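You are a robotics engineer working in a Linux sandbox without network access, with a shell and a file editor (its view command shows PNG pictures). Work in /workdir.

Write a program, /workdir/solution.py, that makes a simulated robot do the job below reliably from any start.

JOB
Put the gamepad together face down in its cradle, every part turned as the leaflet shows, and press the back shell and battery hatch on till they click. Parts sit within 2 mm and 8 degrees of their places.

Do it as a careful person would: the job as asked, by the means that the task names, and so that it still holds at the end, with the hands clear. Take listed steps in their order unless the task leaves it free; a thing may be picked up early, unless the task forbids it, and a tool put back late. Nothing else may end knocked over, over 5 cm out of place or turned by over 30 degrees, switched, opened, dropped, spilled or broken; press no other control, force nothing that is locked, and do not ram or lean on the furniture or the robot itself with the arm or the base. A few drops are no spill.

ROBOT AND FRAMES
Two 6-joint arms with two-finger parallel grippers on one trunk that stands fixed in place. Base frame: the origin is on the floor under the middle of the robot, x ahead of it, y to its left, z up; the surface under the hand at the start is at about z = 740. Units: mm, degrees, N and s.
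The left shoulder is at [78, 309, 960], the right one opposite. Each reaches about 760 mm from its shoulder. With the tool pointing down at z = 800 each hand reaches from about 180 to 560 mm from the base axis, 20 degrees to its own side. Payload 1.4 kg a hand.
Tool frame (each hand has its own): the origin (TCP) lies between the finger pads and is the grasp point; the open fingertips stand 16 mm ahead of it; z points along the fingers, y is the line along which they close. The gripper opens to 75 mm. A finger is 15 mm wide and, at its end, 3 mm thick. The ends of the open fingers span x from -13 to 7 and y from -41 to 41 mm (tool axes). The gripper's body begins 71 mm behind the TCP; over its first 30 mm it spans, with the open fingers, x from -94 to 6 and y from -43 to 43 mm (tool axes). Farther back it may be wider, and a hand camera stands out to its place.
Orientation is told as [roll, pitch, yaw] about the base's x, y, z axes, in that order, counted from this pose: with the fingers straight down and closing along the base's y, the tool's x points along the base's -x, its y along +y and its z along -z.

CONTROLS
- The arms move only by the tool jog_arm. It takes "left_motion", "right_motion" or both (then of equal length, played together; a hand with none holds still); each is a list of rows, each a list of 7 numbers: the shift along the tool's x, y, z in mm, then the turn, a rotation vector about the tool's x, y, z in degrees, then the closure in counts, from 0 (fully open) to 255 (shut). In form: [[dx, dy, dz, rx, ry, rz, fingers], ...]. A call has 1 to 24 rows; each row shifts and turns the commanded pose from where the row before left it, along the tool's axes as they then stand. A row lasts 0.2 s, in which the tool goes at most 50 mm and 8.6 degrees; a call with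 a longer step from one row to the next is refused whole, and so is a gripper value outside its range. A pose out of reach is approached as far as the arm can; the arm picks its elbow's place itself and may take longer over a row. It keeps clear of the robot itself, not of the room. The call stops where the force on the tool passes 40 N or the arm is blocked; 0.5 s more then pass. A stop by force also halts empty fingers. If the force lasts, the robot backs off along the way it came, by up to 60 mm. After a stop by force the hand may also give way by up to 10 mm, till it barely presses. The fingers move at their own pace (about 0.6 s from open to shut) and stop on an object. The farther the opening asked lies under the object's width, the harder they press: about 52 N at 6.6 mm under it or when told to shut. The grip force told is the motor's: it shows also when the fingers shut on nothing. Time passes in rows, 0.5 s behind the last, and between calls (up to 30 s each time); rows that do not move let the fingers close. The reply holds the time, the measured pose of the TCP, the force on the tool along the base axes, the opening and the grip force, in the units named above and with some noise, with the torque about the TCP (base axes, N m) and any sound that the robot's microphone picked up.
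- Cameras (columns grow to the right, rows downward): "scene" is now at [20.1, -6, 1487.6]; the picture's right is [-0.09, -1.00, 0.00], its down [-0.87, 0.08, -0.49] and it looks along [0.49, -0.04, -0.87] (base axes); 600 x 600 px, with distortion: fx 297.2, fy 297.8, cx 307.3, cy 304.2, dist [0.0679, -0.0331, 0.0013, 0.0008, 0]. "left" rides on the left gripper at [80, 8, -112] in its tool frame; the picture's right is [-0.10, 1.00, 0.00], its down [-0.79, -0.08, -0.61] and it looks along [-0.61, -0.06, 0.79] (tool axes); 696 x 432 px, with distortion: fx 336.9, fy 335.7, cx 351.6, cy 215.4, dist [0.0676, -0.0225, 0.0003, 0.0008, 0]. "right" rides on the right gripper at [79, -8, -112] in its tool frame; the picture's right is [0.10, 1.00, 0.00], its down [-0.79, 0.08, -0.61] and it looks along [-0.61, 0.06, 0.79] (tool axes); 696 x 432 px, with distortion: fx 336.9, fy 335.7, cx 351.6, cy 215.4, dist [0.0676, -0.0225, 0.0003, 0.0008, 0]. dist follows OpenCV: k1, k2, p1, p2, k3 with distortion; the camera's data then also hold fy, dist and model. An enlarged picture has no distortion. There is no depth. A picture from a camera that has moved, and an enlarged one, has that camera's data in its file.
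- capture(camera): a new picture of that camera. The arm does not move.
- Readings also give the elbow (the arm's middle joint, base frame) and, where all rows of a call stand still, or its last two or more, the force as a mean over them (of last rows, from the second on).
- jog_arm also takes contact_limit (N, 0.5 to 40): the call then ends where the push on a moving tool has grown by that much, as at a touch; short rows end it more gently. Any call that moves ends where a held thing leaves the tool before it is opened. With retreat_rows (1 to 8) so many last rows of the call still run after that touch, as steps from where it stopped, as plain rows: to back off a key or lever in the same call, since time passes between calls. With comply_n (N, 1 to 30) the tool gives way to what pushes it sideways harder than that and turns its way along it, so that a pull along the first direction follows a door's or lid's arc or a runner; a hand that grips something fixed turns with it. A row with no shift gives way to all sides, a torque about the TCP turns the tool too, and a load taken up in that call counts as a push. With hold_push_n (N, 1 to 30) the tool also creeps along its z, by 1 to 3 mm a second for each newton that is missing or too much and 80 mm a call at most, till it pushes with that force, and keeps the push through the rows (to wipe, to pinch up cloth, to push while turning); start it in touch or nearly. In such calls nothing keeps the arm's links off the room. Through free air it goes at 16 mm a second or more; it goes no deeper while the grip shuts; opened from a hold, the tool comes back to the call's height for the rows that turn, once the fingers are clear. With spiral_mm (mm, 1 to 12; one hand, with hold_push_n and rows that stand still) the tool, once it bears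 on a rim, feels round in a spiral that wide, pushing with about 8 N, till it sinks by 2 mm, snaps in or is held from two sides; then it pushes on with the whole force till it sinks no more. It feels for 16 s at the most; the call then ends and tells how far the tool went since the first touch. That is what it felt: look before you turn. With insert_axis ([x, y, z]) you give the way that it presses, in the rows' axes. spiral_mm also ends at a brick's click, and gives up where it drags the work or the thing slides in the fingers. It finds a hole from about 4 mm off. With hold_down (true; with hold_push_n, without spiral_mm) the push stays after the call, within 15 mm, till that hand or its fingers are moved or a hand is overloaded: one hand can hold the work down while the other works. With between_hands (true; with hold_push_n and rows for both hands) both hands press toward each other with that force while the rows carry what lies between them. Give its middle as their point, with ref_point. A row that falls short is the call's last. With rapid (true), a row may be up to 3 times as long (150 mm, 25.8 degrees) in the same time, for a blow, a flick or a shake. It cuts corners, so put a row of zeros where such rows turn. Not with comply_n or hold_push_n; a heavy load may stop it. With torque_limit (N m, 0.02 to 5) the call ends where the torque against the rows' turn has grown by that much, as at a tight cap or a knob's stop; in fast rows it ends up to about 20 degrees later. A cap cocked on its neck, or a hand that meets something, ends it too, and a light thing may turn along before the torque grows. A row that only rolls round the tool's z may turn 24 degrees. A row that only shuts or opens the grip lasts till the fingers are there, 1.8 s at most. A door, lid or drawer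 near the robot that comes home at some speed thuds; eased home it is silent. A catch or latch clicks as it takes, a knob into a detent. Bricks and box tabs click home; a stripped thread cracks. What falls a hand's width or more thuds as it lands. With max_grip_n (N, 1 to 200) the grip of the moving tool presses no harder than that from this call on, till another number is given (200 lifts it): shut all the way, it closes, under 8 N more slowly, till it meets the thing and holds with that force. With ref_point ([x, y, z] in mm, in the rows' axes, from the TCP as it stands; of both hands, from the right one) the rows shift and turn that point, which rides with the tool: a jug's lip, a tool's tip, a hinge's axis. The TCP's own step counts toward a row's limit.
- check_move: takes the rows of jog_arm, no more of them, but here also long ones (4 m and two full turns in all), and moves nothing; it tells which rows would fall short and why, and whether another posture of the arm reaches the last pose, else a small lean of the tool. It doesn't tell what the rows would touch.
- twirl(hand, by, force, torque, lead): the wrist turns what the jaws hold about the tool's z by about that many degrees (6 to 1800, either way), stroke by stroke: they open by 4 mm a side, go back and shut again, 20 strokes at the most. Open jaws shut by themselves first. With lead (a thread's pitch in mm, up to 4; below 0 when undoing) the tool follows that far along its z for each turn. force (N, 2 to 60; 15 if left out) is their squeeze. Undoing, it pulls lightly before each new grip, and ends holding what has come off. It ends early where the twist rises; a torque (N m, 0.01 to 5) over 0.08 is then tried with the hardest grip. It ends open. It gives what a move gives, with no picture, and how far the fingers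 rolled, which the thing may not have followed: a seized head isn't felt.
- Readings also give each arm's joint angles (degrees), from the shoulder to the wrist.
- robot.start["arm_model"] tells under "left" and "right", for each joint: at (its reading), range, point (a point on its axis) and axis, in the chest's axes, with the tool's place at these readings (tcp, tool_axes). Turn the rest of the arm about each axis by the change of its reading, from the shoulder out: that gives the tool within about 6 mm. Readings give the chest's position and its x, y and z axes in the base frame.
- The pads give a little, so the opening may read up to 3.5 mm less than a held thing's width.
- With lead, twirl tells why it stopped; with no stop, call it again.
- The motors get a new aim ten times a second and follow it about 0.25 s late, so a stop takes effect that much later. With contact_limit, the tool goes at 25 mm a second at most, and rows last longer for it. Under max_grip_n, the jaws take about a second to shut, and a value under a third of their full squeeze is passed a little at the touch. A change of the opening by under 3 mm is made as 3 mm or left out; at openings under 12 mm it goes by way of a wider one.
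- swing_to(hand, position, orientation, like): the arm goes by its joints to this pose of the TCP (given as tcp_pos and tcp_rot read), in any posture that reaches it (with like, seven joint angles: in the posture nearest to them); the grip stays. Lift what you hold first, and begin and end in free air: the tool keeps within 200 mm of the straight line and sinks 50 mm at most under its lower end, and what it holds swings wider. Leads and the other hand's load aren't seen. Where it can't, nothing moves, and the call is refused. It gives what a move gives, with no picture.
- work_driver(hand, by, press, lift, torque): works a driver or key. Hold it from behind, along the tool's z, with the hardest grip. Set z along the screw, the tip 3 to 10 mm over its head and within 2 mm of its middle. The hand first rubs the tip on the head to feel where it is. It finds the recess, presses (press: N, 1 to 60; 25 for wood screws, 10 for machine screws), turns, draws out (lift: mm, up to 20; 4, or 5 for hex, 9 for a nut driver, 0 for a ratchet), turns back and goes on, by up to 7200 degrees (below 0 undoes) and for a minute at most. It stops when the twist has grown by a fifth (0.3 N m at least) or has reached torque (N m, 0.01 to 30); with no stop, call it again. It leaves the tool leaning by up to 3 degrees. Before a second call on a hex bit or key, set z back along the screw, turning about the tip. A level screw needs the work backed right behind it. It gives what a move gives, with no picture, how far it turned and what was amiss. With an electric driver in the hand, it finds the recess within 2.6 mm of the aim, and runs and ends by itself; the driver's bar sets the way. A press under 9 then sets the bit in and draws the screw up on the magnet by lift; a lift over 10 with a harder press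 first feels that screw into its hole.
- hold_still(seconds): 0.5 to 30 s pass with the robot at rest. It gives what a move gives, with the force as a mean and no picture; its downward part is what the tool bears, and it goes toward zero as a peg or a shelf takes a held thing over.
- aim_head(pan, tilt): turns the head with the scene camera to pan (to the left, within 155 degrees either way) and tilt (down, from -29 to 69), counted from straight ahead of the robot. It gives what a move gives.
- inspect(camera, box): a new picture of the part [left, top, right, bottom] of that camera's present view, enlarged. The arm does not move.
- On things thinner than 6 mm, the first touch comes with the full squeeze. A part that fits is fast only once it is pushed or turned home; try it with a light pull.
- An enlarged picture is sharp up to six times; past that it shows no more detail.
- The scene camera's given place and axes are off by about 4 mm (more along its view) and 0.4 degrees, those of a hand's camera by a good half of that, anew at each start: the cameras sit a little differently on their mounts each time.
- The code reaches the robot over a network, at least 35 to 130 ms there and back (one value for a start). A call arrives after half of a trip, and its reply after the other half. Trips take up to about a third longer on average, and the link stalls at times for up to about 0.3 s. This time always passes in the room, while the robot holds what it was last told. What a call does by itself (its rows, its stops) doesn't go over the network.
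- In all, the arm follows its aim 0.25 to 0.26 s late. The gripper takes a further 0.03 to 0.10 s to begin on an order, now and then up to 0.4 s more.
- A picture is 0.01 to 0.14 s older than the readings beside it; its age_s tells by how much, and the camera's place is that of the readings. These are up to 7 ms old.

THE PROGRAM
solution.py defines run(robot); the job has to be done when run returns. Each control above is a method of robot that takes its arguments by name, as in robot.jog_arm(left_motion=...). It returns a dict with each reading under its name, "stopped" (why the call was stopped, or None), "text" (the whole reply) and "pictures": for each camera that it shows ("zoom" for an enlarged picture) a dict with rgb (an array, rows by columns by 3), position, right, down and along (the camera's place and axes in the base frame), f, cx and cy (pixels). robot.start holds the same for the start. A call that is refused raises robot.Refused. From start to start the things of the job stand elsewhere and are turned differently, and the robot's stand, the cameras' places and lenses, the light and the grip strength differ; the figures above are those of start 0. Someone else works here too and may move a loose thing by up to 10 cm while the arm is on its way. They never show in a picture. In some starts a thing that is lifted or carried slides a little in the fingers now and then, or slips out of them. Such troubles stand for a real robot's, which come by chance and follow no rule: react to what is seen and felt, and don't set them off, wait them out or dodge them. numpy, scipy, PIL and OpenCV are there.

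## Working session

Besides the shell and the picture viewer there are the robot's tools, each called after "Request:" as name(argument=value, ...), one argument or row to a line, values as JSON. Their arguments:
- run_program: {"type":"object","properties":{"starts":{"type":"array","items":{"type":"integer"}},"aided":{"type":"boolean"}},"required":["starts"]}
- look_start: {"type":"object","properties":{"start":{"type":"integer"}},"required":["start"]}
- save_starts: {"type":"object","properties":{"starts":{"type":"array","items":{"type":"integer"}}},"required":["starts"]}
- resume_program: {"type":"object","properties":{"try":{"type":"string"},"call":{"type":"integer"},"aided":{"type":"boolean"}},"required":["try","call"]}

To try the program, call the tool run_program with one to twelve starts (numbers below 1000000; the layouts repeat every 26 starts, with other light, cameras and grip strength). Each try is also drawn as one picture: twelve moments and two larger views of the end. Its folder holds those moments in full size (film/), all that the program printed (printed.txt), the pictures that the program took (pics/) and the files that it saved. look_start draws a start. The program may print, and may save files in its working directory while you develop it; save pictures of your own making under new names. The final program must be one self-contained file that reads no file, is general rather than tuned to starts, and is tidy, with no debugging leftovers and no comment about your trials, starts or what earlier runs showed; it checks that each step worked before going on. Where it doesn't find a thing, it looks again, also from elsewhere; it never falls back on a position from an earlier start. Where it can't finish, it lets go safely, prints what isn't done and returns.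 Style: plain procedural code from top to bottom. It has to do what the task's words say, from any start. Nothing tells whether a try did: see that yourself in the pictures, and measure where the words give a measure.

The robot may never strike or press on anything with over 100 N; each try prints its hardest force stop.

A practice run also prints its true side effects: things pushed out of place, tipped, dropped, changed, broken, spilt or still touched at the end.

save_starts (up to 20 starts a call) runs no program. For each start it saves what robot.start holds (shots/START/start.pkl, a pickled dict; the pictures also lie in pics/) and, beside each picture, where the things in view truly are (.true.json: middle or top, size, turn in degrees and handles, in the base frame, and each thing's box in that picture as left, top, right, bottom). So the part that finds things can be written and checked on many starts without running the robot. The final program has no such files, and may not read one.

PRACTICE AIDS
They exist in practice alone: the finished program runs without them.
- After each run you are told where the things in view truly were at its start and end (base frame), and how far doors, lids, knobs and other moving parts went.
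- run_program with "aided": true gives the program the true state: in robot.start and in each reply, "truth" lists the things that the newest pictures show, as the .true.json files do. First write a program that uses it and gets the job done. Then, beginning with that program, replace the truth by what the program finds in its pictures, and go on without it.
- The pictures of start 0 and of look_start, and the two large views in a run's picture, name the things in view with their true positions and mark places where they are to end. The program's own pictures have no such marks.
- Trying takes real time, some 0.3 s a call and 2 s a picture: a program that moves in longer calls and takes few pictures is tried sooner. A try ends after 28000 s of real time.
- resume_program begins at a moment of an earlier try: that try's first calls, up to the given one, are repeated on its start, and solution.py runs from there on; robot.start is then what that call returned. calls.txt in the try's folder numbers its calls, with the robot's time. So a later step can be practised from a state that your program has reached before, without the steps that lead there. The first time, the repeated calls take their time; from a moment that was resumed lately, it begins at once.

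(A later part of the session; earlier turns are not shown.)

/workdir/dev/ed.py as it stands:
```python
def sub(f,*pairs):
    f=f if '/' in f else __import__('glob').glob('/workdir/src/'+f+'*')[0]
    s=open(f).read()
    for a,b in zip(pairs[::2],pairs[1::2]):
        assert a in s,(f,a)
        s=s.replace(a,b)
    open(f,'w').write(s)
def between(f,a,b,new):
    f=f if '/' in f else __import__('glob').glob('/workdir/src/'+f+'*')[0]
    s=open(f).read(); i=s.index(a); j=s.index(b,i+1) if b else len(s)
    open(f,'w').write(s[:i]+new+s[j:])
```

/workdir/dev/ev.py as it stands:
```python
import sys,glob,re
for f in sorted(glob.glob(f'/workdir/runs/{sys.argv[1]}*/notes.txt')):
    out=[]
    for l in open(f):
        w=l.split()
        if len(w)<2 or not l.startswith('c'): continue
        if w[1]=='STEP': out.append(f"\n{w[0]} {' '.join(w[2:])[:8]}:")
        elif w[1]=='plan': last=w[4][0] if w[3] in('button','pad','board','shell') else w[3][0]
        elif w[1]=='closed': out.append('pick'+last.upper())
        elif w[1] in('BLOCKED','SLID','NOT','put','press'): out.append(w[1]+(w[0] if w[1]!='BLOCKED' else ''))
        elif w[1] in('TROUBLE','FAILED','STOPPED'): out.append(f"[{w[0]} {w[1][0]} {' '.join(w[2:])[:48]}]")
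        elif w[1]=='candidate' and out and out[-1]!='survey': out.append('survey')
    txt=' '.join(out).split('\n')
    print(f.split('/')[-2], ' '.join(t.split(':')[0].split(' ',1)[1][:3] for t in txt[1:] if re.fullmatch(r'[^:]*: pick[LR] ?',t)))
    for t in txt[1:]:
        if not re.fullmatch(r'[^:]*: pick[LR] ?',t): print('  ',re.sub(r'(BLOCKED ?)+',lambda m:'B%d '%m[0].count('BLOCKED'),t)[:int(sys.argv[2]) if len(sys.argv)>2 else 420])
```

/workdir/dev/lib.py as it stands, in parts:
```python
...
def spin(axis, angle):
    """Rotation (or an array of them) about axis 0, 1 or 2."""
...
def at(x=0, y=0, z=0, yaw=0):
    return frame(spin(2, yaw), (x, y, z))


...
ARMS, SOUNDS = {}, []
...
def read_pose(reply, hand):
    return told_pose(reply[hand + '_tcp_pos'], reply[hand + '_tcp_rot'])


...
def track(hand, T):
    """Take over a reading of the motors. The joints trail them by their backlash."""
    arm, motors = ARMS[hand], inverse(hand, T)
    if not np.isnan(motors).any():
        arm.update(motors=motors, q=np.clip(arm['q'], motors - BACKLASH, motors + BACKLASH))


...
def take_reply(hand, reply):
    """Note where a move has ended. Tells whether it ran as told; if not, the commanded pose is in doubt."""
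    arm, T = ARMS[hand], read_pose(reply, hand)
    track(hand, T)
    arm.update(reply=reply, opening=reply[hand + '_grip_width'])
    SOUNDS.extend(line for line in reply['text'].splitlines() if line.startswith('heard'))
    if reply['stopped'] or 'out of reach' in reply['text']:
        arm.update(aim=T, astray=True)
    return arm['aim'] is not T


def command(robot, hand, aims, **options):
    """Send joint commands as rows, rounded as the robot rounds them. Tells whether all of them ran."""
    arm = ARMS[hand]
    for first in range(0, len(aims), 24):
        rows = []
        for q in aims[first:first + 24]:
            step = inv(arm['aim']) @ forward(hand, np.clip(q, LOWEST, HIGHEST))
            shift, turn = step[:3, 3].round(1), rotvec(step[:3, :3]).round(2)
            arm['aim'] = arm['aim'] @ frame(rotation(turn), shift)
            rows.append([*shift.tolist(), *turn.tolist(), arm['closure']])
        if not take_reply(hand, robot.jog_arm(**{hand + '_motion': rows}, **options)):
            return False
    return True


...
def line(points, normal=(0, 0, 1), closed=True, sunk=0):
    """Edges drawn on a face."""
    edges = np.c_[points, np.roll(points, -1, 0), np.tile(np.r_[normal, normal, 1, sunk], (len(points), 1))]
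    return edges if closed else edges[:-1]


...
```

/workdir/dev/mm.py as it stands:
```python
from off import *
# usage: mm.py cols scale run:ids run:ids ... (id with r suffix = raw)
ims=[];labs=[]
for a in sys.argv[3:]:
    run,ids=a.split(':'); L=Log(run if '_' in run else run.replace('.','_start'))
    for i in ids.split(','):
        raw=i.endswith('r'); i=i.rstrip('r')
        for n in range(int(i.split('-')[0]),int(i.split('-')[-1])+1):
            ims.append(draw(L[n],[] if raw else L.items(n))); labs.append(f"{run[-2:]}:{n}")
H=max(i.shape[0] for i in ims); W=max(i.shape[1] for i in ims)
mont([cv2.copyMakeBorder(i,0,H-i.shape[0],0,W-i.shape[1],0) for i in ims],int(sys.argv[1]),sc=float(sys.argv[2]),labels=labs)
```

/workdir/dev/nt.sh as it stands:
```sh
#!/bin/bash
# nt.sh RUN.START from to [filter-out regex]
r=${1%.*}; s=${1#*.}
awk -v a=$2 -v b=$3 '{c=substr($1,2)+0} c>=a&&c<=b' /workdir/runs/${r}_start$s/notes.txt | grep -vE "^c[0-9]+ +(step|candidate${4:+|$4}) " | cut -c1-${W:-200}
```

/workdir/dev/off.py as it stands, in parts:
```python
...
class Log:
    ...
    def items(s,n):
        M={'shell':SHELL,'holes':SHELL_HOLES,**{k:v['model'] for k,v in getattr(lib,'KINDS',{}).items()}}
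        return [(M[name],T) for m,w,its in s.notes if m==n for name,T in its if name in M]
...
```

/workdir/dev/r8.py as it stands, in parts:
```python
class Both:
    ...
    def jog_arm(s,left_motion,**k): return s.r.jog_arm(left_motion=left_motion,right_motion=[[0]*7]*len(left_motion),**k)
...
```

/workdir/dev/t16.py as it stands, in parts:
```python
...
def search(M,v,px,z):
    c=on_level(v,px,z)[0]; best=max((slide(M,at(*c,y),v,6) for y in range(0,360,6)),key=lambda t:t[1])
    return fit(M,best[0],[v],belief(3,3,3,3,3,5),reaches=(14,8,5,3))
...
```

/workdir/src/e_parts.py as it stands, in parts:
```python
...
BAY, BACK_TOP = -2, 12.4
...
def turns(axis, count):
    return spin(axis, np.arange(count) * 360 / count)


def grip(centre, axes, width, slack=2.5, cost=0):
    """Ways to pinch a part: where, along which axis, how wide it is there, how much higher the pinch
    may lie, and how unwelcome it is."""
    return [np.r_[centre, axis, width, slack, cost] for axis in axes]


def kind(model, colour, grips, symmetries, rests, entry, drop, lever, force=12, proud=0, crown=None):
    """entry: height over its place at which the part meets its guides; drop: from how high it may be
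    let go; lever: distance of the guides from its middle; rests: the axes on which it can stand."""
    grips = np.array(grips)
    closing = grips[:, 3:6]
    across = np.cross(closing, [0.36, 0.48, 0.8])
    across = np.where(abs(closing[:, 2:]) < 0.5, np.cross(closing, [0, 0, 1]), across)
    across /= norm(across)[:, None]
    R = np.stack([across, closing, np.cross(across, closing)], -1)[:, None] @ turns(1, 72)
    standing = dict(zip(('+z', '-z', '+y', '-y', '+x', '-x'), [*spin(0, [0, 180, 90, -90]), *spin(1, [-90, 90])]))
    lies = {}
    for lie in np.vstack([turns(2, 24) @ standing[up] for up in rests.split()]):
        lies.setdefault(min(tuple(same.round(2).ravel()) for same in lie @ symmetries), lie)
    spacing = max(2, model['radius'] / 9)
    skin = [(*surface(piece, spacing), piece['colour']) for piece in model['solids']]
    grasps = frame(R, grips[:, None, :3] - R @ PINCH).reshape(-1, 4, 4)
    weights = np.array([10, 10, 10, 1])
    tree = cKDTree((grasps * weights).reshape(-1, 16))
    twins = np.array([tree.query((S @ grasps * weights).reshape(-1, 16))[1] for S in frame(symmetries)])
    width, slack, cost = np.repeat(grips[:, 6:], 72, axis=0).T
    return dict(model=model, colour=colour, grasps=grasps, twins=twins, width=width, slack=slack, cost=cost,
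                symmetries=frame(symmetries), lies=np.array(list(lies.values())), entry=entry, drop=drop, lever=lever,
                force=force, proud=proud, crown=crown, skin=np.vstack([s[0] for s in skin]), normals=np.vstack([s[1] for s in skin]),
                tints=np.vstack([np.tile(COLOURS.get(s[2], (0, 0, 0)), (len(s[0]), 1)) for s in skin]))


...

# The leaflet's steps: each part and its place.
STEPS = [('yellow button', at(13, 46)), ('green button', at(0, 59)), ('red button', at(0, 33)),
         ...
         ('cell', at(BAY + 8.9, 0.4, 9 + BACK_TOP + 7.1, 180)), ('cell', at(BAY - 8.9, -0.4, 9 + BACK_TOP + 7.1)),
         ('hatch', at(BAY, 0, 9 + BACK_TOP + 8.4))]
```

```bash
cd /workdir/dev; python3 ev.py 032 170 2>&1 | awk '/start1$|start1 /{p=1} /start10/{p=0} p' | head -40; W=170 ./nt.sh 032.1 0 2000 | grep -E 'examine menu|candidate menu|STEP menu' | cut -c1-150 | awk '!/candidate/ || /score=0.[3-9]/' | head -70
```

```text
032_start1 red pur whi dir sho sho lar lar sma
   c59 yellow b: [c65 T the yellow button is not where it was] survey pickL 
   c116 green bu: pickL putc133 pickL putc157 pickL 
   c265 menu but: survey pickL [c327 T the fingers did not close on the menu button] pickR [c349 T the fingers did not close on the menu button] pickL 
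   c384 menu but: survey pickR [c427 T the fingers did not close on the menu button] pickL [c449 T the fingers did not close on the menu button] [c459 T the menu button is n
   c833 motor: [c851 T no grasp of the motor was settled on] [c872 T no grasp of the motor was settled on] [c893 T no grasp of the motor was settled on] [c914 T no grasp of 
c265 STEP menu button
c269 examine menu button #94 score=0.22 off=[18.7 -2.65 -1.73 -72.49 66.77 66.57] T=[307.68 -91.87 771.8 -0.88 -5.58 0.01] up=[0.1 -0.02 1]
c271 examine menu button #95 score=0.13 off=[4.34 -3.96 -0.89 83.86 55.14 -82.65] T=[293.32 -93.17 772.63 -1.37 2.12 158.67] up=[-0.02 0.02 1]
c286 examine menu button #107 score=0.23 off=[1.65 3.87 -0.49 -0.31 2.92 -96.47] T=[288.58 36.78 771.61 1.68 1.42 3.51] up=[-0.02 0.03 1]
c288 examine menu button #108 score=0.31 off=[7.17 1.41 -14.62 -125.26 -21.19 126.72] T=[294.11 34.33 757.48 73.19 -62.8 -62.79] up=[0 1 0]
c299 examine menu button #117 score=0.26 off=[0.72 1.64 -0.57 -68.61 65.88 55.79] T=[287.65 34.49 771.53 9.18 122.91 122.99] up=[0 1 0]
c301 examine menu button #118 score=0.27 off=[-0.77 -1.78 -1.68 -0.85 3.12 76.45] T=[286.16 31.07 770.42 3.54 3.57 176.67] up=[0.04 0.04 1]
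c312 examine menu button #127 score=0.17 off=[-17.19 4.08 0.66 -6.6 2.47 -165] T=[289.33 35.16 765.77 1.65 4.05 16.19] up=[-0.07 0.04 1]
c314 examine menu button #128 score=0.50 off=[16.92 6.42 -0.01 -0.49 -0.24 -91.04] T=[323.44 37.5 765.1 -0 -0 90.3] up=[0 -0 1]
c317 examine menu button #129 score=0.34 off=[3.49 2.25 -0 -0 0 -0.15] T=[326.93 39.75 765.1 0 0 90.15] up=[0 0 1]
c332 examine menu button #131 score=0.44 off=[1.35 -1.61 3.83 0 0 -89.8] T=[328.27 38.14 768.93 0 -0 0.35] up=[0 0 1]
c337 examine menu button #132 score=0.23 off=[-6.8 -7.8 0.35 15.07 22.28 1.13] T=[321.47 30.34 769.28 15.14 22.23 1.47] up=[-0.37 0.26 0.89]
c356 examine menu button #134 score=0.69 off=[-2.15 -0.65 -0.01 0.04 0.28 -0.43] T=[410.86 252.99 756.1 -0.01 0.01 8.5] up=[-0 -0 1]
c359 examine menu button #135 score=0.46 off=[1.6 -0.6 0 -0.04 0.01 -0.02] T=[412.47 252.39 756.1 -0.05 0.02 8.48] up=[-0 -0 1]
c384 STEP menu button
c398 examine menu button #154 score=0.36 off=[1.02 -1.02 1.25 -2.1 -177.46 5.69] T=[244.95 -230.4 747.36 -1.7 -177.35 5.42] up=[0.04 -0.06 -1]
c400 examine menu button #155 score=0.16 off=[1.9 -6.47 0.06 -0.76 9.88 -0.28] T=[246.85 -236.87 747.43 -1.61 -167.44 6.37] up=[0.21 -0.08 -0.97]
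c412 examine menu button #164 score=0.48 off=[-2.59 4.87 -5.1 10.85 -179.1 -4.83] T=[337.49 -109.09 765.77 -123.16 -127.8 -1.68] up=[0.04 -0.02 -1]
c415 examine menu button #165 score=0.28 off=[-8.43 2.74 0.81 19.22 -20.94 -2] T=[329.06 -106.35 766.58 -121.84 -123.38 -45.64] up=[0.35 0.34 -0.87]
c432 examine menu button #167 score=0.43 off=[-10.77 1.12 -0.67 2.09 178.87 3.98] T=[326.71 -107.97 765.1 0.04 -0.02 86.55] up=[0 0 1]
c437 examine menu button #168 score=0.27 off=[-3.98 1.51 -1.3 -2.15 1.7 3.44] T=[322.74 -106.45 763.8 -0.4 2.99 89.96] up=[-0.04 0.03 1]
c456 examine menu button #170 score=0.51 off=[3.31 12.3 0 -0.04 0.02 -85.67] T=[330.02 -95.67 765.1 0 0 0.88] up=[-0 0 1]
c459 examine menu button #171 score=0.17 off=[-1.98 -1.56 0.32 2.94 -1.35 -5.58] T=[328.04 -97.23 765.42 2.93 -1.37 -4.7] up=[0.02 0.05 1]
c464 examine menu button #172 score=0.27 off=[-5.48 4.5 4.32 -0.68 3.67 97.14] T=[324.55 -91.16 769.42 -0.65 3.69 98.02] up=[-0.04 0.04 1]
c466 examine menu button #173 score=0.37 off=[4.04 -12.51 1.11 -12.19 -28.51 83.08] T=[334.06 -108.18 766.21 -12.43 -28.47 83.94] up=[0.19 -0.43 0.88]
c470 examine menu button #174 score=0.30 off=[-11.52 -0.3 -0.33 1.1 3.38 1.07] T=[322.54 -108.48 765.88 -8.81 -26.7 84.8] up=[0.21 -0.38 0.9]
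c475 examine menu button #175 score=0.48 off=[9.58 -0.83 -1.65 -3.56 20.56 5.21] T=[332.12 -109.31 764.24 4.89 -7.92 90.05] up=[0.14 -0.03 0.99]
c480 examine menu button #176 score=0.45 off=[-3.81 1.58 0.74 1.64 0.95 0.27] T=[328.31 -107.73 764.98 6.95 -8.45 90.16] up=[0.17 -0.02 0.99]
c497 examine menu button #178 score=0.51 off=[2.04 12.65 0.12 -7.01 8.36 -89.07] T=[330.35 -95.07 765.1 0 -0 1.09] up=[0 0 1]
c500 examine menu button #179 score=0.35 off=[3.16 -1.28 3.83 0.01 0 -0] T=[333.51 -96.36 768.93 0.01 0 1.09] up=[-0 0 1]
c517 examine menu button #181 score=0.43 off=[-7.68 3.79 -1.11 -0 -0.01 89.76] T=[325.83 -92.57 767.82 0 0 90.85] up=[0 0 1]
c520 examine menu button #182 score=0.30 off=[-1.09 -4.33 -0.33 5.9 -20.62 1.43] T=[324.74 -96.9 767.49 -11.77 -20.83 91.11] up=[0.09 -0.35 0.93]
c523 examine menu button #183 score=0.49 off=[0.69 -4.03 1.09 9.63 27.79 7.04] T=[325.44 -100.93 768.58 19.16 -7.47 95.12] up=[0.29 0.11 0.95]
c526 examine menu button #184 score=0.51 off=[6.54 -2.39 1.11 3.4 -12.94 -12.59] T=[331.98 -103.32 769.69 9.71 -21.4 84.44] up=[0.35 -0.11 0.93]
c529 examine menu button #185 score=0.22 off=[6.07 1.33 0.34 -1.16 -0.87 3.86] T=[338.05 -101.98 770.03 8.94 -21.09 88.54] up=[0.33 -0.13 0.94]
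c534 examine menu button #186 score=0.49 off=[-3.17 6.89 -0.76 -9.86 21.27 -83.49] T=[328.81 -96.43 768.93 0 -0 0.96] up=[0 0 1]
c539 examine menu button #187 score=0.17 off=[9.12 8.67 -1 -2.46 1.93 -4.78] T=[337.92 -87.76 767.92 -2.44 1.95 -3.82] up=[-0.03 -0.04 1]
c546 examine menu button #188 score=0.36 off=[-3.17 4.99 -3.83 -0 -0 90.07] T=[325.64 -91.44 765.1 0 -0 91.04] up=[0 0 1]
c549 examine menu button #189 score=0.35 off=[-0.48 3.96 -0 0 0 -0.08] T=[325.15 -87.48 765.1 0 0 90.95] up=[0 0 1]
c578 examine menu button #202 score=0.65 off=[-0.27 -0.74 -0.02 -0.06 -0.47 -2.35] T=[243.24 182.9 746.1 0.02 0.01 151.63] up=[0 0 1]
c583 examine menu button #203 score=0.44 off=[10.8 -3.99 9.33 -0.82 -1.07 2.14] T=[254.04 178.91 755.43 -1.69 0.75 153.76] up=[-0.02 0 1]
c589 examine menu button #204 score=0.15 off=[-4.11 -3.88 -0.06 -0.9 -0.27 -0.25] T=[249.92 175.04 755.37 -2.33 1.87 153.5] up=[-0.03 0.02 1]
c595 examine menu button #205 score=0.69 off=[-10.5 3.58 -9.33 0.8 1.09 -0.05] T=[243.54 182.5 746.1 0.02 0.02 153.73] up=[0 0 1]
c599 examine menu button #206 score=0.53 off=[0.2 -0.3 0.01 0.02 -0 0.04] T=[243.74 182.2 746.11 0.02 -0.01 153.77] up=[0 -0 1]
```

```bash
cd /workdir/dev; W=200 ./nt.sh 032.1 0 2000 | grep -E 'motor' | cut -c1-200 | grep -v candidate | head -40
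```

```text
c833 STEP motor
c836 examine motor #278 score=0.76 off=[0.93 1.95 -0.05 -0.32 0.32 -1.02] T=[585.24 -108.95 747.96 0.03 -0.01 36.07] up=[0 0 1]
c836 plan motor right False cost=16.05 pick=5.37 lift=0.00 width=18.00 q=[18.73 51.56 89.47 -1.89 80.51 -16.45] lean=[-40.02 0.02]
c839 examine motor #279 score=0.66 off=[-4.86 -1.64 -0.05 -0.01 0.05 0.36] T=[580.38 -110.59 747.92 0.03 0.04 36.43] up=[-0 0 1]
c839 plan motor right True cost=12.28 pick=9.74 lift=2.00 width=25.70 q=[29.27 75.15 37.26 63.77 101.75 -100.61] lean=[9.96 0.03]
c843 examine motor #280 score=0.65 off=[3.7 2.3 0.02 -0.01 -0.06 -0.52] T=[584.08 -108.29 747.93 0 -0.02 35.91] up=[0 -0 1]
c843 plan motor right False cost=16.10 pick=5.42 lift=0.00 width=18.00 q=[18.88 51.38 89.84 -2.14 80.72 -16.21] lean=[-40.02 -0]
c847 examine motor #281 score=0.68 off=[-3.35 -2.23 -0.04 -0.04 0.12 0.51] T=[580.73 -110.51 747.9 0 0.11 36.42] up=[-0 0 1]
c847 plan motor right True cost=12.68 pick=10.14 lift=2.00 width=25.70 q=[29.26 75.52 36.52 64.21 101.77 -100.6] lean=[9.96 0.1]
c851 examine motor #282 score=0.63 off=[3.08 1.88 0.04 0.03 -0.12 -0.51] T=[583.81 -108.63 747.94 -0.01 -0.02 35.91] up=[0 -0 1]
c851 TROUBLE no grasp of the motor was settled on
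c857 examine motor #283 score=0.76 off=[2.16 0.39 0.04 0.06 0 0.25] T=[585.97 -108.25 747.97 0.05 -0.03 36.16] up=[0 0 1]
c857 plan motor right False cost=16.05 pick=5.37 lift=0.00 width=18.00 q=[18.76 51.72 89.15 -1.75 80.46 -16.48] lean=[-40.05 0.04]
c860 examine motor #284 score=0.67 off=[-5.57 -1.98 -0.07 -0.08 0.09 0.33] T=[580.4 -110.22 747.9 -0 0.08 36.5] up=[-0 0 1]
c860 plan motor right True cost=12.46 pick=9.92 lift=2.00 width=25.70 q=[29.31 75.32 36.92 63.98 101.78 -100.63] lean=[9.98 0.08]
c864 examine motor #285 score=0.59 off=[4.67 2.78 0.08 -0.02 -0.1 -0.64] T=[585.08 -107.44 747.99 -0.05 -0 35.85] up=[-0 -0 1]
c864 plan motor right False cost=16.10 pick=5.42 lift=0.00 width=18.00 q=[18.97 51.59 89.4 -1.91 80.86 -16.13] lean=[-39.99 -0.05]
c868 examine motor #286 score=0.68 off=[-4.38 -3.09 -0.09 -0.02 0.08 0.13] T=[580.7 -110.53 747.9 -0.04 0.08 35.98] up=[-0 -0 1]
c868 plan motor right True cost=13.05 pick=10.51 lift=2.00 width=25.70 q=[29.29 75.84 35.89 64.58 101.83 -100.13] lean=[10.02 0.09]
c872 examine motor #287 score=0.55 off=[3.71 2.55 0.06 0.03 -0.08 -0.13] T=[584.41 -107.98 747.96 -0.05 -0.01 35.84] up=[-0 -0 1]
c872 TROUBLE no grasp of the motor was settled on
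c878 examine motor #288 score=0.76 off=[1.13 -0.44 0.01 0.09 0.01 0.17] T=[585.54 -108.42 747.97 0.04 -0.02 36.02] up=[0 0 1]
c878 plan motor right False cost=16.05 pick=5.37 lift=0.00 width=18.00 q=[18.78 51.63 89.34 -1.86 80.57 -16.35] lean=[-40.03 0.03]
c881 examine motor #289 score=0.68 off=[-5.32 -2.26 -0.07 -0.07 0.09 0.52] T=[580.22 -110.68 747.9 0 0.08 36.53] up=[-0 0 1]
c881 plan motor right True cost=12.20 pick=9.66 lift=2.00 width=25.70 q=[29.27 75.09 37.4 63.72 101.77 -100.71] lean=[9.97 0.08]
c885 examine motor #290 score=0.65 off=[3.84 2.35 0.04 0.04 -0.1 -0.57] T=[584.06 -108.33 747.94 0.01 -0.02 35.96] up=[0 0 1]
c885 plan motor right False cost=16.10 pick=5.42 lift=0.00 width=18.00 q=[18.87 51.38 89.84 -2.13 80.68 -16.26] lean=[-40.02 0]
c889 examine motor #291 score=0.69 off=[-3.7 -2.19 -0.03 -0.03 0.09 0.51] T=[580.36 -110.52 747.9 0.01 0.07 36.47] up=[-0 0 1]
c889 plan motor right True cost=12.34 pick=9.80 lift=2.00 width=25.70 q=[29.28 75.22 37.13 63.86 101.77 -100.64] lean=[9.97 0.07]
c893 examine motor #292 score=0.64 off=[3.98 1.52 0.03 0.03 -0.09 -0.62] T=[584.35 -109 747.93 0.01 -0.03 35.86] up=[0 0 1]
c893 TROUBLE no grasp of the motor was settled on
c899 examine motor #293 score=0.76 off=[1.64 0.68 0.05 0.04 0 0.29] T=[585.99 -108.32 747.97 0.05 -0.03 36.15] up=[0 0 1]
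c899 plan motor right False cost=16.05 pick=5.37 lift=0.00 width=18.00 q=[18.75 51.72 89.16 -1.76 80.46 -16.48] lean=[-40.05 0.04]
c902 examine motor #294 score=0.68 off=[-5.24 -2.1 -0.08 -0.09 0.13 0.29] T=[580.74 -110.42 747.89 0 0.12 36.44] up=[-0 0 1]
c902 plan motor right True cost=12.73 pick=10.19 lift=2.00 width=25.70 q=[29.27 75.57 36.43 64.27 101.76 -100.61] lean=[9.96 0.12]
c906 examine motor #295 score=0.61 off=[3.35 2.47 0.05 0.01 -0.13 -0.52] T=[584.09 -107.95 747.94 -0.03 -0.01 35.91] up=[0 -0 1]
c906 plan motor right False cost=15.07 pick=4.38 lift=0.00 width=18.00 q=[18.93 51.4 89.79 -2.1 80.77 -16.2] lean=[-40 -0.03]
c910 examine motor #296 score=0.68 off=[-3.41 -2.12 -0.03 -0.02 0.07 0.07] T=[580.68 -110.07 747.91 -0.03 0.06 35.99] up=[-0 -0 1]
c910 plan motor right True cost=13.12 pick=10.58 lift=2.00 width=25.70 q=[29.33 75.89 35.77 64.63 101.81 -100.1] lean=[10 0.07]
c914 examine motor #297 score=0.57 off=[4.52 1.92 0.06 -0.01 -0.08 -0.23] T=[585.2 -108.15 747.97 -0.05 -0.01 35.76] up=[-0 -0 1]
```

```bash
cd /workdir/dev; python3 mm.py 2 0.8 032.1:22r,191r,202r,154r 2>&1 | tail -2; cat ts.py tc.py; grep -n "def viewpoint" -A12 ../src/g_station.py
```

```text
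from off import *
import lib
SH=[(0,0),(-100,0),(-100,100),(0,0),(0,-50),(-100,100),(-50,50),(0,0),(-100,150),(0,150),(50,50),(0,0),(-50,100)]
def mosaic(V,point):
    """virtual 6x picture about a point, from the tiles"""
    v=dict(V[0]); v={k:x for k,x in v.items() if k in('camera','pose','f','size','centre','blockers')}
    c=project(v,point)[0]; v['centre']=v['centre']-(c-300).round(); im=np.zeros((600,600,3),np.uint8)
    for t in V:
        d=v['centre']-t['centre']*v['f']/t['f']; k=v['f']/t['f']; A=np.float32([[k,0,d[0]],[0,k,d[1]]])
        m=cv2.warpAffine(np.ones((600,600),np.uint8),A,(600,600),flags=cv2.INTER_NEAREST); m=cv2.erode(m,np.ones((3,3)))>0
        im[m]=cv2.warpAffine(t['rgb'],A,(600,600),flags=cv2.INTER_CUBIC)[m]
    v['rgb']=im; return v
def one(s,verbose=False):
    L=Log(f'014_start{s}'); L.restore(); STATION['cradle'][2,3]=PLATE; [a.update(correction=USUAL_CORRECTION) for a in ARMS.values()]; STATION['shell']=STATION['cradle']; balance(L[0]); map_station(); V=[L[i] for i in range(2,10)]; it=iter(V); LOOSE.clear()
    lib.snap=lambda r,c,p,m=0: next(it) if m==0 else mosaic(V,p); lib.park=lambda *a:0; C=[]
    lib.note=lambda *w,**k: C.append((w[1],k['score'],k['T'],k['colour'],k['view']))
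    t=time.time(); survey(None,list(KINDS)); t=time.time()-t
    return L,V,C,list(LOOSE),t
def crop(view,M,T,r=None):
    c=project(view,T[:3,3])[0]; r=int(M['radius']*pixels_per_mm(view,T[:3,3])*1.5)+4; k=120/(2*r)
    v=dict(view,f=view['f']*k,centre=(view['centre']-c)*k+60,size=np.array([120,120]))
    v['rgb']=cv2.warpAffine(view['rgb'],np.float32([[k,0,60-c[0]*k],[0,k,60-c[1]*k]]),(120,120),flags=cv2.INTER_CUBIC)
    return draw(v,[(M,T)],0.7)
def job(s):
    L,V,C,parts,t=one(s); truth={}; pickle.dump([(p['name'],p['pose'],p['score']) for p in parts],open(f'/tmp/survey{s}.pkl','wb'))
    for c,ts in L.d['truth']:
        for x in ts: truth[x['name'],tuple(x['centre'])]=x
    off=STATION['cradle'][:3,3]-[473.5+SH[s][0],-30+SH[s][1],759]; out=[]; bad=[]; cols={}
    for p in parts:
        pos=p['pose'][:3,3]-off; x=min(truth.values(),key=lambda x:norm(pos-x['centre'])); d=norm(pos-x['centre']); tilt=np.degrees(np.arccos(p['pose'][2,2].clip(-1,1)))
        v=[c[4] for c in C if c[2] is p['pose']][0]
        flag=(d>9 or (p['name'].split()[-1] not in x['name']) or (abs(tilt-x['tilt'])>12 and p['name']!='cell' and not (p['name'][:5]=='shoul' and tilt>168))) and p['name'] not in('back shell','hatch') and not (p['name']=='cell' and d>30 and abs(p['pose'][2,1])<0.3)
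        if flag or p['score']<0.45: out.append(f"{p['name']} sc{p['score']:.2f} d{d:.0f} t{tilt:.0f}/{x['tilt']}"); im=crop(v,p['kind']['model'],p['pose']); cv2.putText(im,f"{s} {p['name'][:6]}",(2,10),0,0.4,(255,255,0)); bad.append(im)
        k=p['kind']; T=p['pose']; up=(k['normals']@T[2,:3]>0.6); up[up]=in_sight(k['model'],T,v,k['skin'][up],())
        for n,c in COLOURS.items():
            m=up&(k['tints']==c).all(1)
            if m.sum()>2 and not flag: cols.setdefault(n,[]).append(np.median(sample(smooth(v),project(v,carry(T,k['skin'][m])))[:,0]*STATION['gain','scene'],0))
    rej=[f'{c[0][:6]}{c[1]:.2f}' for c in C if not any(c[2] is p['pose'] for p in parts) and c[1]>0.38]
    return f'{s}: n={len(parts)} cands={len(C)} {t:.0f}s | '+'; '.join(out)+' | rej '+' '.join(rej),bad,cols
if __name__=='__main__':
    from multiprocessing import Pool
    R=Pool(2).map(job,[int(a) for a in sys.argv[1].split(',')] if len(sys.argv)>1 else [0,2,3,4,5,6,7,8,9,10,11,12])
    for r in R: print(r[0])
    if '-c' in sys.argv:
        for n in COLOURS:
            a=np.array(sum((r[2].get(n,[]) for r in R),[]))
            if len(a): d=np.log(a+12); print(n,np.median(a,0).round(),(d-d.mean(1)[:,None]).std(0),d.mean(1).std().round(2),end='; ')
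    B=sum((r[1] for r in R),[])
    if B: mont(B[:66],11)
from off import *
import lib, lib_old
def job(a):
    run,s=a; L=Log(f'{run}_start{s}'); L.restore()
    if run=='014':
        STATION['cradle'][2,3]=PLATE; balance(L[0]); V=[L[i] for i in range(2,10)]; P=[(n,T) for n,T,sc in pickle.load(open(f'/tmp/survey{s}.pkl','rb'))]
    else:
        k=[i for i,v in enumerate(L.views) if v['camera']=='scene'][2]; V=[L[i] for i in range(k,k+8)]; P=[(p['name'],p['pose']) for p in pickle.load(open(L.dir+'/ck_0.pkl','rb'))['loose']]
    STATION['shell']=STATION['cradle']; map_station(); lib_old.STATION.update(STATION); out=[]
    known=[(TRUNK,at()),(CRADLE,STATION['cradle'])]
    for name,kind in KINDS.items():
        r=[]
        for m in (lib_old,lib):
            c=np.array(m.candidates(kind,V,known)); r.append([int(np.argmax(np.r_[norm(c[:,:2]-T[:2,3])<max(0.8*kind['model']['radius'],11),True]))+1 for n,T in P if n==name])
            if name=='menu button' and a==('027',6): print(c[:16,:2].round().tolist(),[T[:3,3] for n,T in P if n==name])
        if max(r[0]+r[1]+[0])>4: out.append(f'{name[:5]} {r[0]}>{r[1]}')
        known+=[(kind['model'],T) for n,T in P if n==name]
    return f'{run}.{s}: '+'; '.join(out)
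if __name__=='__main__':
    from multiprocessing import Pool
    for r in Pool(2).map(job,[('014',s) for s in (0,2,3,4,5,6,7,8,9,10,11,12)]+[('027',s) for s in (0,3,4,6,7,9)]): print(r)
49:def viewpoint(point, yaw, pitch, range_, rise=20):
50-    """The tool pose from which the hand's camera sees a point `rise` degrees over its axis."""
51-    T = tool([0, 0, 0], yaw, pitch)
52-    angle = np.radians(37.6 - rise)
53-    T[:3, 3] = point - carry(T, [80 - range_ * np.sin(angle), 0, range_ * np.cos(angle) - 112])
54-    return T
55-
56-
57-def locate_shell(view, guess, doubt):
58-    """The empty shell's pose in a picture, from a guess that may be `doubt` mm off."""
59-    prior = belief(doubt, doubt, doubt, *[doubt / 3] * 3)
60-    sight = guess[:3, 3] - view['pose'][:3, 3]
61-    turns = np.arange(-6, 7, 3) if doubt > 6 else [0]
```

View /workdir/pics/m.png

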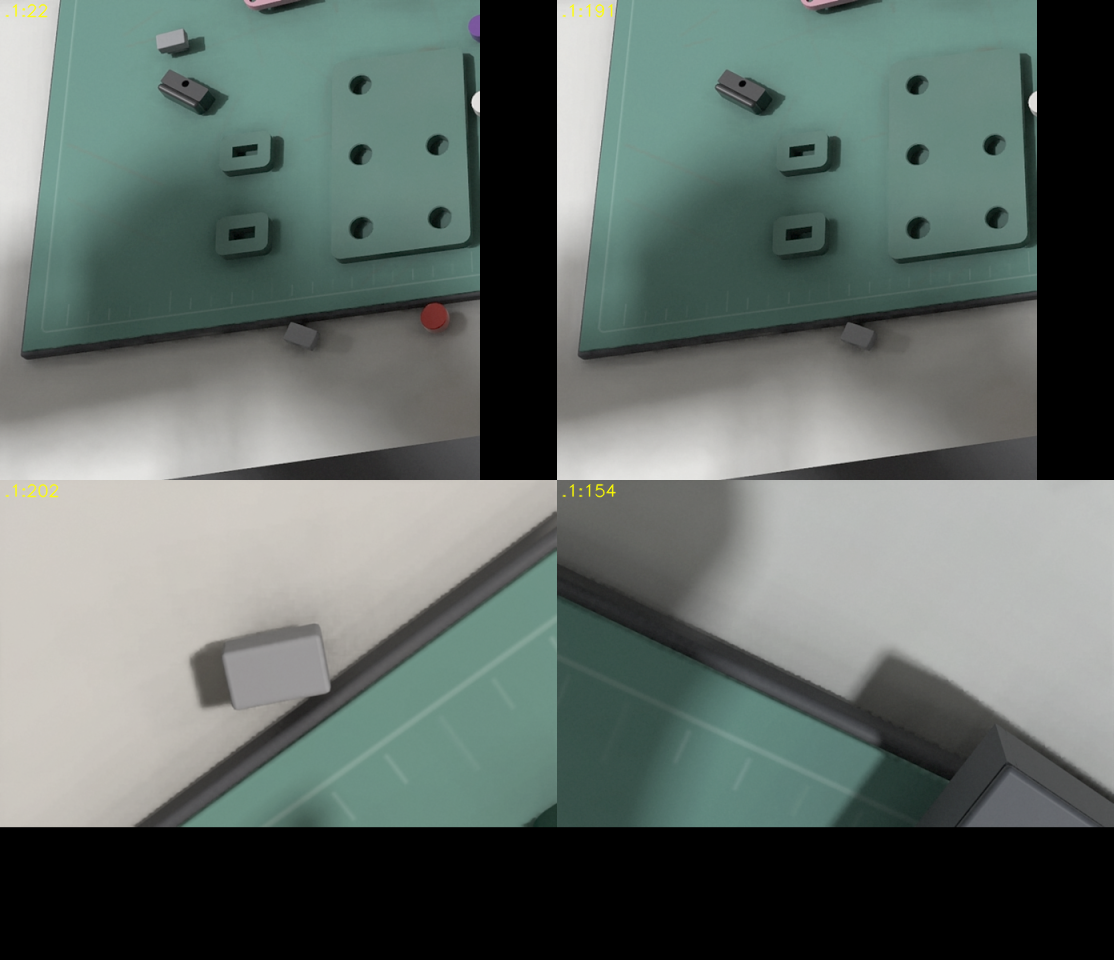

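```bash
cd /workdir/dev; cat > pa.py <<'EOF'
import glob,re,sys,numpy as np
rows=[]
for d in sorted(glob.glob(f'/workdir/runs/{sys.argv[1]}_start*')):
    plan=None; cur=None; sl=0
    for l in open(d+'/notes.txt'):
        w=l.split()
        if len(w)<2: continue
        g=lambda k: float(re.search(k+r'=([-\d.inf]+)',l).group(1))
        if w[1]=='plan': plan=g('cost')-g('pick'); sl=0
        if w[1]=='SLID':
            sl+=1
            if cur: cur['slid_in']+=1
        if w[1]=='insert':
            s=g('slant'); cur=dict(s=d.split('start')[1],c=w[0],name=' '.join(w[2:4])[:10],plan=plan,act=g('cost')+(max(s-50,0)/5)**2,slant=s,bl=0,slid=sl,slid_in=0,res='-'); rows.append(cur)
        if w[1]=='BLOCKED' and cur: cur['bl']+=1
        if w[1] in('SEATED','NOT','press','TROUBLE','put') and cur: cur['res']=w[1]; cur=None
print(len(rows), np.percentile([r['act']-r['plan'] for r in rows],[5,50,90,95]))
for r in rows:
    if r['act']-r['plan']>2 or r['slid'] or r['slid_in'] or r['res'] not in('SEATED','press'): print(' '.join(f'{k}={v:.1f}' if isinstance(v,float) else f'{k}={v}' for k,v in r.items()))
EOF
python3 pa.py 032
```

```text
250 [-7.385032e-01  1.512000e-03  8.310000e-01  1.903500e+00]
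s=10 c=c582 name=small pad plan=4.9 act=inf slant=22.5 bl=0 slid=0 slid_in=0 res=put
s=10 c=c604 name=small pad plan=4.9 act=inf slant=22.0 bl=0 slid=0 slid_in=0 res=put
s=11 c=c232 name=purple but plan=2.4 act=1.9 slant=21.9 bl=0 slid=0 slid_in=0 res=put
s=11 c=c382 name=menu butto plan=4.3 act=5.7 slant=57.7 bl=6 slid=0 slid_in=0 res=put
s=11 c=c1057 name=back shell plan=1.6 act=5.6 slant=47.5 bl=0 slid=0 slid_in=0 res=press
s=12 c=c598 name=motor cost plan=2.7 act=7.2 slant=32.3 bl=0 slid=0 slid_in=0 res=SEATED
s=3 c=c116 name=green butt plan=2.3 act=7.0 slant=21.3 bl=1 slid=0 slid_in=0 res=SEATED
s=3 c=c260 name=menu butto plan=2.5 act=12.0 slant=64.4 bl=6 slid=1 slid_in=2 res=put
s=3 c=c480 name=shoulder b plan=7.9 act=inf slant=56.5 bl=0 slid=0 slid_in=0 res=put
s=3 c=c610 name=large pad plan=1.7 act=2.1 slant=47.6 bl=6 slid=0 slid_in=0 res=put
s=3 c=c734 name=large pad plan=5.7 act=5.4 slant=41.9 bl=1 slid=0 slid_in=0 res=NOT
s=3 c=c781 name=large pad plan=2.3 act=6.5 slant=52.3 bl=6 slid=0 slid_in=0 res=put
s=3 c=c869 name=large pad plan=11.3 act=10.9 slant=47.2 bl=6 slid=0 slid_in=0 res=put
s=3 c=c984 name=large pad plan=9.9 act=7.1 slant=52.6 bl=0 slid=0 slid_in=0 res=NOT
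s=3 c=c1015 name=large pad plan=9.8 act=9.5 slant=41.8 bl=6 slid=0 slid_in=0 res=put
s=3 c=c1126 name=large pad plan=13.8 act=10.8 slant=42.2 bl=0 slid=0 slid_in=0 res=TROUBLE
s=3 c=c1163 name=large pad plan=13.5 act=14.0 slant=47.7 bl=6 slid=0 slid_in=0 res=put
s=3 c=c1270 name=large pad plan=17.8 act=17.4 slant=42.6 bl=6 slid=0 slid_in=0 res=put
s=3 c=c1373 name=large pad plan=21.7 act=14.8 slant=42.2 bl=0 slid=0 slid_in=0 res=NOT
s=3 c=c1436 name=large pad plan=14.4 act=15.7 slant=46.3 bl=3 slid=0 slid_in=0 res=TROUBLE
s=3 c=c1521 name=large pad plan=19.6 act=19.4 slant=47.1 bl=4 slid=0 slid_in=0 res=TROUBLE
s=3 c=c1614 name=large pad plan=23.6 act=15.8 slant=47.6 bl=0 slid=0 slid_in=0 res=NOT
s=5 c=c96 name=yellow but plan=3.9 act=6.0 slant=2.2 bl=0 slid=0 slid_in=0 res=SEATED
s=5 c=c692 name=circuit bo plan=1.7 act=3.9 slant=46.1 bl=6 slid=0 slid_in=0 res=put
s=5 c=c908 name=cell cost= plan=2.3 act=2.3 slant=42.5 bl=0 slid=0 slid_in=0 res=NOT
s=5 c=c967 name=cell cost= plan=5.8 act=8.7 slant=36.2 bl=0 slid=0 slid_in=0 res=SEATED
s=6 c=c487 name=small pad plan=0.9 act=1.3 slant=37.6 bl=3 slid=1 slid_in=0 res=SEATED
s=6 c=c615 name=circuit bo plan=1.7 act=2.4 slant=32.0 bl=0 slid=1 slid_in=0 res=SEATED
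s=6 c=c648 name=back shell plan=1.2 act=1.3 slant=47.5 bl=0 slid=0 slid_in=0 res=TROUBLE
s=7 c=c277 name=menu butto plan=2.2 act=1.8 slant=48.6 bl=6 slid=0 slid_in=0 res=put
s=7 c=c543 name=shoulder b plan=5.5 act=6.0 slant=56.5 bl=0 slid=1 slid_in=0 res=SEATED
s=7 c=c664 name=large pad plan=5.9 act=8.1 slant=57.0 bl=1 slid=0 slid_in=0 res=SEATED
s=8 c=c674 name=circuit bo plan=1.1 act=0.7 slant=36.6 bl=0 slid=0 slid_in=0 res=TROUBLE
s=8 c=c804 name=back shell plan=2.6 act=2.8 slant=49.8 bl=6 slid=0 slid_in=0 res=put
s=8 c=c1008 name=cell cost= plan=5.0 act=inf slant=34.7 bl=0 slid=0 slid_in=0 res=put
```

```bash
cd /workdir; rm -rf src_032; cp -r src src_032; cd dev; cat ed.py; cat > e33.py <<'EOF'
from ed import *
sub('b_arm','''    """Note where a move has ended. Tells whether it ran as told; if not, the commanded pose is in doubt."""
    arm, T = ARMS[hand], read_pose(reply, hand)
    track(hand, T)
    arm.update(reply=reply, opening=reply[hand + '_grip_width'])
    SOUNDS.extend(line for line in reply['text'].splitlines() if line.startswith('heard'))
    if reply['stopped'] or 'out of reach' in reply['text']:
        arm.update(aim=T, astray=True)
    return arm['aim'] is not T
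''','''    """Note where a move has ended. Tells whether it ran as told; if not, the commanded poses of both
    hands are in doubt."""
    track(hand, read_pose(reply, hand))
    ARMS[hand].update(reply=reply, opening=reply[hand + '_grip_width'])
    SOUNDS.extend(line for line in reply['text'].splitlines() if line.startswith('heard'))
    if reply['stopped'] or 'out of reach' in reply['text']:
        for side, arm in ARMS.items():
            arm.update(aim=read_pose(reply, side), astray=True)
        return False
    return True
''','''        if not take_reply(hand, robot.jog_arm(**{hand + '_motion': rows}, **options)):
            return False
''','''        try:
            reply = robot.jog_arm(**{hand + '_motion': rows}, **options)
        except robot.Refused:
            arm.update(aim=read_pose(arm['reply'], hand), astray=True)
            return False
        if not take_reply(hand, reply):
            return False
''')
sub('e_parts','''def grip(centre,''','''def distinct(rotations, symmetries):
    """Leave out the rotations after which a symmetric part looks the same."""
    kept = {}
    for R in np.reshape(rotations, (-1, 3, 3)):
        kept.setdefault(min(tuple(same.round(2).ravel()) for same in R @ symmetries), R)
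    return np.array(list(kept.values()))


def grip(centre,''','''    lies = {}
    for lie in np.vstack([turns(2, 24) @ standing[up] for up in rests.split()]):
        lies.setdefault(min(tuple(same.round(2).ravel()) for same in lie @ symmetries), lie)
''','''    lies = distinct([turns(2, 24) @ standing[up] for up in rests.split()], symmetries)
    tumbled = distinct([turns(2, 24) @ spin(0, tilt) @ R for tilt in (45, 90, 135) for R in turns(2, 8)], symmetries)
''','lies=np.array(list(lies.values())), entry','lies=lies, tumbled=tumbled, entry')
between('e_parts',"# The leaflet's steps","         ('hatch', at(BAY, 0, 9 + BACK_TOP + 8.4))]",'''# The parts and their places in the leaflet's order. Each layer is checked before the next one covers it.
LAYERS = [[('yellow button', at(13, 46)), ('green button', at(0, 59)), ('red button', at(0, 33)),
           ('purple button', at(-13, 46)), ('menu button', at(-6, 11)), ('menu button', at(-6, -11)),
           ('white button', at(9, 0)), ('direction pad', at(0, -46)),
           ('shoulder button', at(30.5, 41, 6.5)), ('shoulder button', at(30.5, -41, 6.5))],
          [('large pad', at(0, 46, 9.5)), ('large pad', at(0, -46, 9.5)), ('small pad', at(1.5, 0, 9.5)),
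           ('motor', at(-43, 63, 8)), ('motor', at(-43, -63, 8))],
          [('circuit board', at(-4, 0, 13.6))],
          [('back shell', at(0, 0, 9))],
          [('cell', at(BAY + 8.9, 0.4, 9 + BACK_TOP + 7.1, 180)), ('cell', at(BAY - 8.9, -0.4, 9 + BACK_TOP + 7.1))],
          [('hatch', at(BAY, 0, 9 + BACK_TOP + 8.4))]]
STEPS = sum(LAYERS, [])
''')
EOF
python3 e33.py; tail -22 ../src/e_parts.py; cat ../src/g_station.py
```

```text
def sub(f,*pairs):
    f=f if '/' in f else __import__('glob').glob('/workdir/src/'+f+'*')[0]
    s=open(f).read()
    for a,b in zip(pairs[::2],pairs[1::2]):
        assert a in s,(f,a)
        s=s.replace(a,b)
    open(f,'w').write(s)
def between(f,a,b,new):
    f=f if '/' in f else __import__('glob').glob('/workdir/src/'+f+'*')[0]
    s=open(f).read(); i=s.index(a); j=s.index(b,i+1) if b else len(s)
    open(f,'w').write(s[:i]+new+s[j:])
    pad = kinds['direction pad']
    pad['cost'] = pad['cost'] + 20 * np.maximum(abs(pad['grasps'][:, 2, :3] @ SIGHT) - 0.62, 0)
    return kinds


KINDS, CROSS = catalogue(), direction_pad(disc_drawn=False)

# The parts and their places in the leaflet's order. Each layer is checked before the next one covers it.
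LAYERS = [[('yellow button', at(13, 46)), ('green button', at(0, 59)), ('red button', at(0, 33)),
           ('purple button', at(-13, 46)), ('menu button', at(-6, 11)), ('menu button', at(-6, -11)),
           ('white button', at(9, 0)), ('direction pad', at(0, -46)),
           ('shoulder button', at(30.5, 41, 6.5)), ('shoulder button', at(30.5, -41, 6.5))],
          [('large pad', at(0, 46, 9.5)), ('large pad', at(0, -46, 9.5)), ('small pad', at(1.5, 0, 9.5)),
           ('motor', at(-43, 63, 8)), ('motor', at(-43, -63, 8))],
          [('circuit board', at(-4, 0, 13.6))],
          [('back shell', at(0, 0, 9))],
          [('cell', at(BAY + 8.9, 0.4, 9 + BACK_TOP + 7.1, 180)), ('cell', at(BAY - 8.9, -0.4, 9 + BACK_TOP + 7.1))],
          [('hatch', at(BAY, 0, 9 + BACK_TOP + 8.4))]]
STEPS = sum(LAYERS, [])
         ('hatch', at(BAY, 0, 9 + BACK_TOP + 8.4))]


# ---------------------------------------------------------------- work station and calibration

TABLE, MAT, PLATE = 740, 750, 759
STATION = {}
PARKED = {hand: inverse(hand, tool([250, 35 + 405 * side, 1000], 10 * side, 10)) for hand, side in SIDE.items()}


def easing(rows):
    """Shares of a way that begins and ends slowly, without its two ends."""
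    share = np.linspace(0, 1, int(rows) + 4)[1:-1, None]
    return share ** 2 * (3 - 2 * share)


def swing(robot, hand, goal):
    """Go straight to joint angles, high over the table."""
    q = ARMS[hand]['q']
    follow(robot, hand, list(q + (goal - q) * easing(abs(goal - q).max() / 5.2)) + [goal], learn=True)


def start_cameras(robot):
    STATION['head'] = told_camera(robot.start['pictures']['scene'])
    for camera, picture in robot.start['pictures'].items():
        STATION['lens', camera] = dict(picture, rgb=None, size=np.array(picture['rgb'].shape[1::-1]))


def find_shell(robot):
    """The front shell is the largest pale thing on the green mat."""
    view = snap(robot, 'scene', level(rectangle(450, 0, 500, 1000), MAT))
    r, g, b = np.moveaxis(smooth(view), 2, 0)
    green = cv2.morphologyEx(np.uint8((g > 1.15 * r + 2) & (b > r) & (b < 1.1 * g)), cv2.MORPH_OPEN, np.ones((3, 3)))
    outline = max(cv2.findContours(green, cv2.RETR_EXTERNAL, cv2.CHAIN_APPROX_SIMPLE)[0], key=cv2.contourArea)
    mat = cv2.fillPoly(np.zeros_like(green), [cv2.convexHull(outline)], 1) > 0
    pale = mat & (r > 0.85 * g) & (g > 1.1 * np.median(g[mat]))
    _, _, stats, centres = cv2.connectedComponentsWithStats(np.uint8(pale))
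    middle = on_level(view, centres[1 + stats[1:, cv2.CC_STAT_AREA].argmax()], PLATE)[0]
    overview, view = view, snap(robot, 'scene', middle, 125)
    tries = [slide(SHELL, at(*middle, yaw) @ at(x=14), view, 20) for yaw in range(-20, 21, 4)]
    T = max(tries, key=lambda t: t[1])[0]
    T = at(*on_level(view, project(view, T[:3, 3]), PLATE)[0], rotvec(T[:3, :3])[2])
    prior = belief(5, 5, 0.01, 0.01, 0.01, 3)
    T, _, _ = fit(SHELL_HOLES, T, [view], prior, reaches=(6, 3))
    T, support, _ = fit(SHELL, T, [view], prior, reaches=(2.5, 2))
    STATION['cradle'] = STATION['shell'] = T
    balance(overview)
    map_station()
    return support


def viewpoint(point, yaw, pitch, range_, rise=20):
    """The tool pose from which the hand's camera sees a point `rise` degrees over its axis."""
    T = tool([0, 0, 0], yaw, pitch)
    angle = np.radians(37.6 - rise)
    T[:3, 3] = point - carry(T, [80 - range_ * np.sin(angle), 0, range_ * np.cos(angle) - 112])
    return T


def locate_shell(view, guess, doubt):
    """The empty shell's pose in a picture, from a guess that may be `doubt` mm off."""
    prior = belief(doubt, doubt, doubt, *[doubt / 3] * 3)
    sight = guess[:3, 3] - view['pose'][:3, 3]
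    turns = np.arange(-6, 7, 3) if doubt > 6 else [0]
    starts = [slide(SHELL, shifted(guess, np.r_[0, 0, 0, turn * sight / norm(sight)]), view, 3 * doubt) for turn in turns]
    best = guess, 0, prior
    for T, _ in sorted(starts, key=lambda s: -s[1])[:2]:
        T, _, _ = fit(SHELL_HOLES, T, [view], prior, reaches=(10, 6, 3))
        best = max(best, fit(SHELL, T, [view], prior, reaches=(4, 2.5)), key=lambda f: f[1])
    return best


def solve_correction(hand, sightings):
    """The arm's correction that best explains where its camera saw the shell."""
    arm = ARMS[hand]

    def misfit(correction):
        errors = [weight @ offset(corrected(hand, q, correction) @ arm['mount'] @ seen, STATION['cradle'])
                  for q, seen, weight in sightings]
        return np.r_[np.ravel(errors), (correction - USUAL_CORRECTION) / CORRECTION_SPREAD]

    result = least_squares(misfit, arm['correction'], loss='soft_l1', f_scale=2, x_scale=CORRECTION_SPREAD, max_nfev=20)
    arm['correction'] = result.x
    return result.fun[:6 * len(sightings)].reshape(-1, 6)


def measure_mount(robot, hand):
    """Learn how the camera sits on the hand from a picture of the fingers. Tells whether that worked."""
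    arm = ARMS[hand]
    set_fingers(robot, hand, 45, rows=3)
    view = snap(robot, hand, carry(tool_pose(hand), [0, 0, 0]), 22)
    set_fingers(robot, hand, 75)
    view.update(pose=arm['mount'], blockers=[])
    model, prior = gripper(view['opening']), belief(2.5, 2.5, 2.5, 0.2, 0.2, 0.2)
    T, _ = slide(model, at(), view, 8)
    T, support, _ = fit(model, at(*T[:3, 3]), [view], prior, reaches=(14, 8, 4, 2.5), expected=at())
    note('mount', hand, view=view, support=support, T=T)
    if support > 0.4:
        arm['mount'] = inv(T) @ arm['mount']
    return support > 0.4


def sighting(view, T, information):
    spread = inv(information) + inv(belief(0.4, 0.4, 0.4, 0.1, 0.1, 0.1))
    return view['q'], inv(view['pose']) @ T, np.linalg.cholesky(inv(spread)).T


def calibrate(robot, hand):
    """Look at the shell from several sides to learn how the arm's readings are off."""
    arm, views, sightings, mounted = ARMS[hand], [], [], False
    middle = carry(STATION['cradle'], [-15, 0, 0])
    bearing = np.degrees(np.arctan2(middle[1] - 300 * SIDE[hand], middle[0] - 60))
    for yaw, pitch, roll, range_ in ((0, 10, 0, 260), (45, 0, 0, 240), (80, 15, 0, 220), (30, 25, -20, 230),
                                     (0, 35, 0, 250), (-30, 25, 20, 230), (-80, 15, 0, 220), (-45, 0, 0, 240),
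                                     (0, 20, 0, 220)):
        for ease in np.linspace(0, 1, 11):
            T = viewpoint(middle, bearing + yaw * (1 - ease), pitch + (30 - pitch) * ease, range_, 15)
            pivot = at(*middle, bearing + yaw * (1 - ease))
            T = pivot @ frame(spin(0, roll)) @ inv(pivot) @ T
            if leeway(joints_for(hand, T)) > 6:
                break
        else:
            continue
        swing(robot, hand, exact_joints(hand, T))
        mounted = mounted or measure_mount(robot, hand)
        view = snap(robot, hand, carry(STATION['cradle'], level(OUTLINE, 5)), 25 if len(sightings) < 2 else 5)
        T, support, information = locate_shell(view, STATION['cradle'], (12, 7, 4)[min(len(sightings), 2)])
        note('calibration', hand, view=view, items=[(SHELL, T)], support=support, off=offset(T, STATION['cradle']))
        views.append(view)
        if support > 0.4:
            sightings.append(sighting(view, T, information))
            solve_correction(hand, sightings)
    sightings = []
    for view in views:
        T = corrected(hand, view['q'], arm['correction'])
        view.update(pose=T @ arm['mount'], blockers=[(gripper(view['opening']), T)])
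        T, support, information = locate_shell(view, STATION['cradle'], 2)
        note('again', hand, view=view, support=support, off=offset(T, STATION['cradle']))
        if support > 0.45:
            sightings.append(sighting(view, T, information))
    if len(sightings) < 5 or not mounted:
        raise Failure('the shell was not seen well enough to calibrate the arm')
    errors = solve_correction(hand, sightings)
    note('calibrated', hand, correction=arm['correction'], rms=errors.std(0))
    balance(views[0])
```

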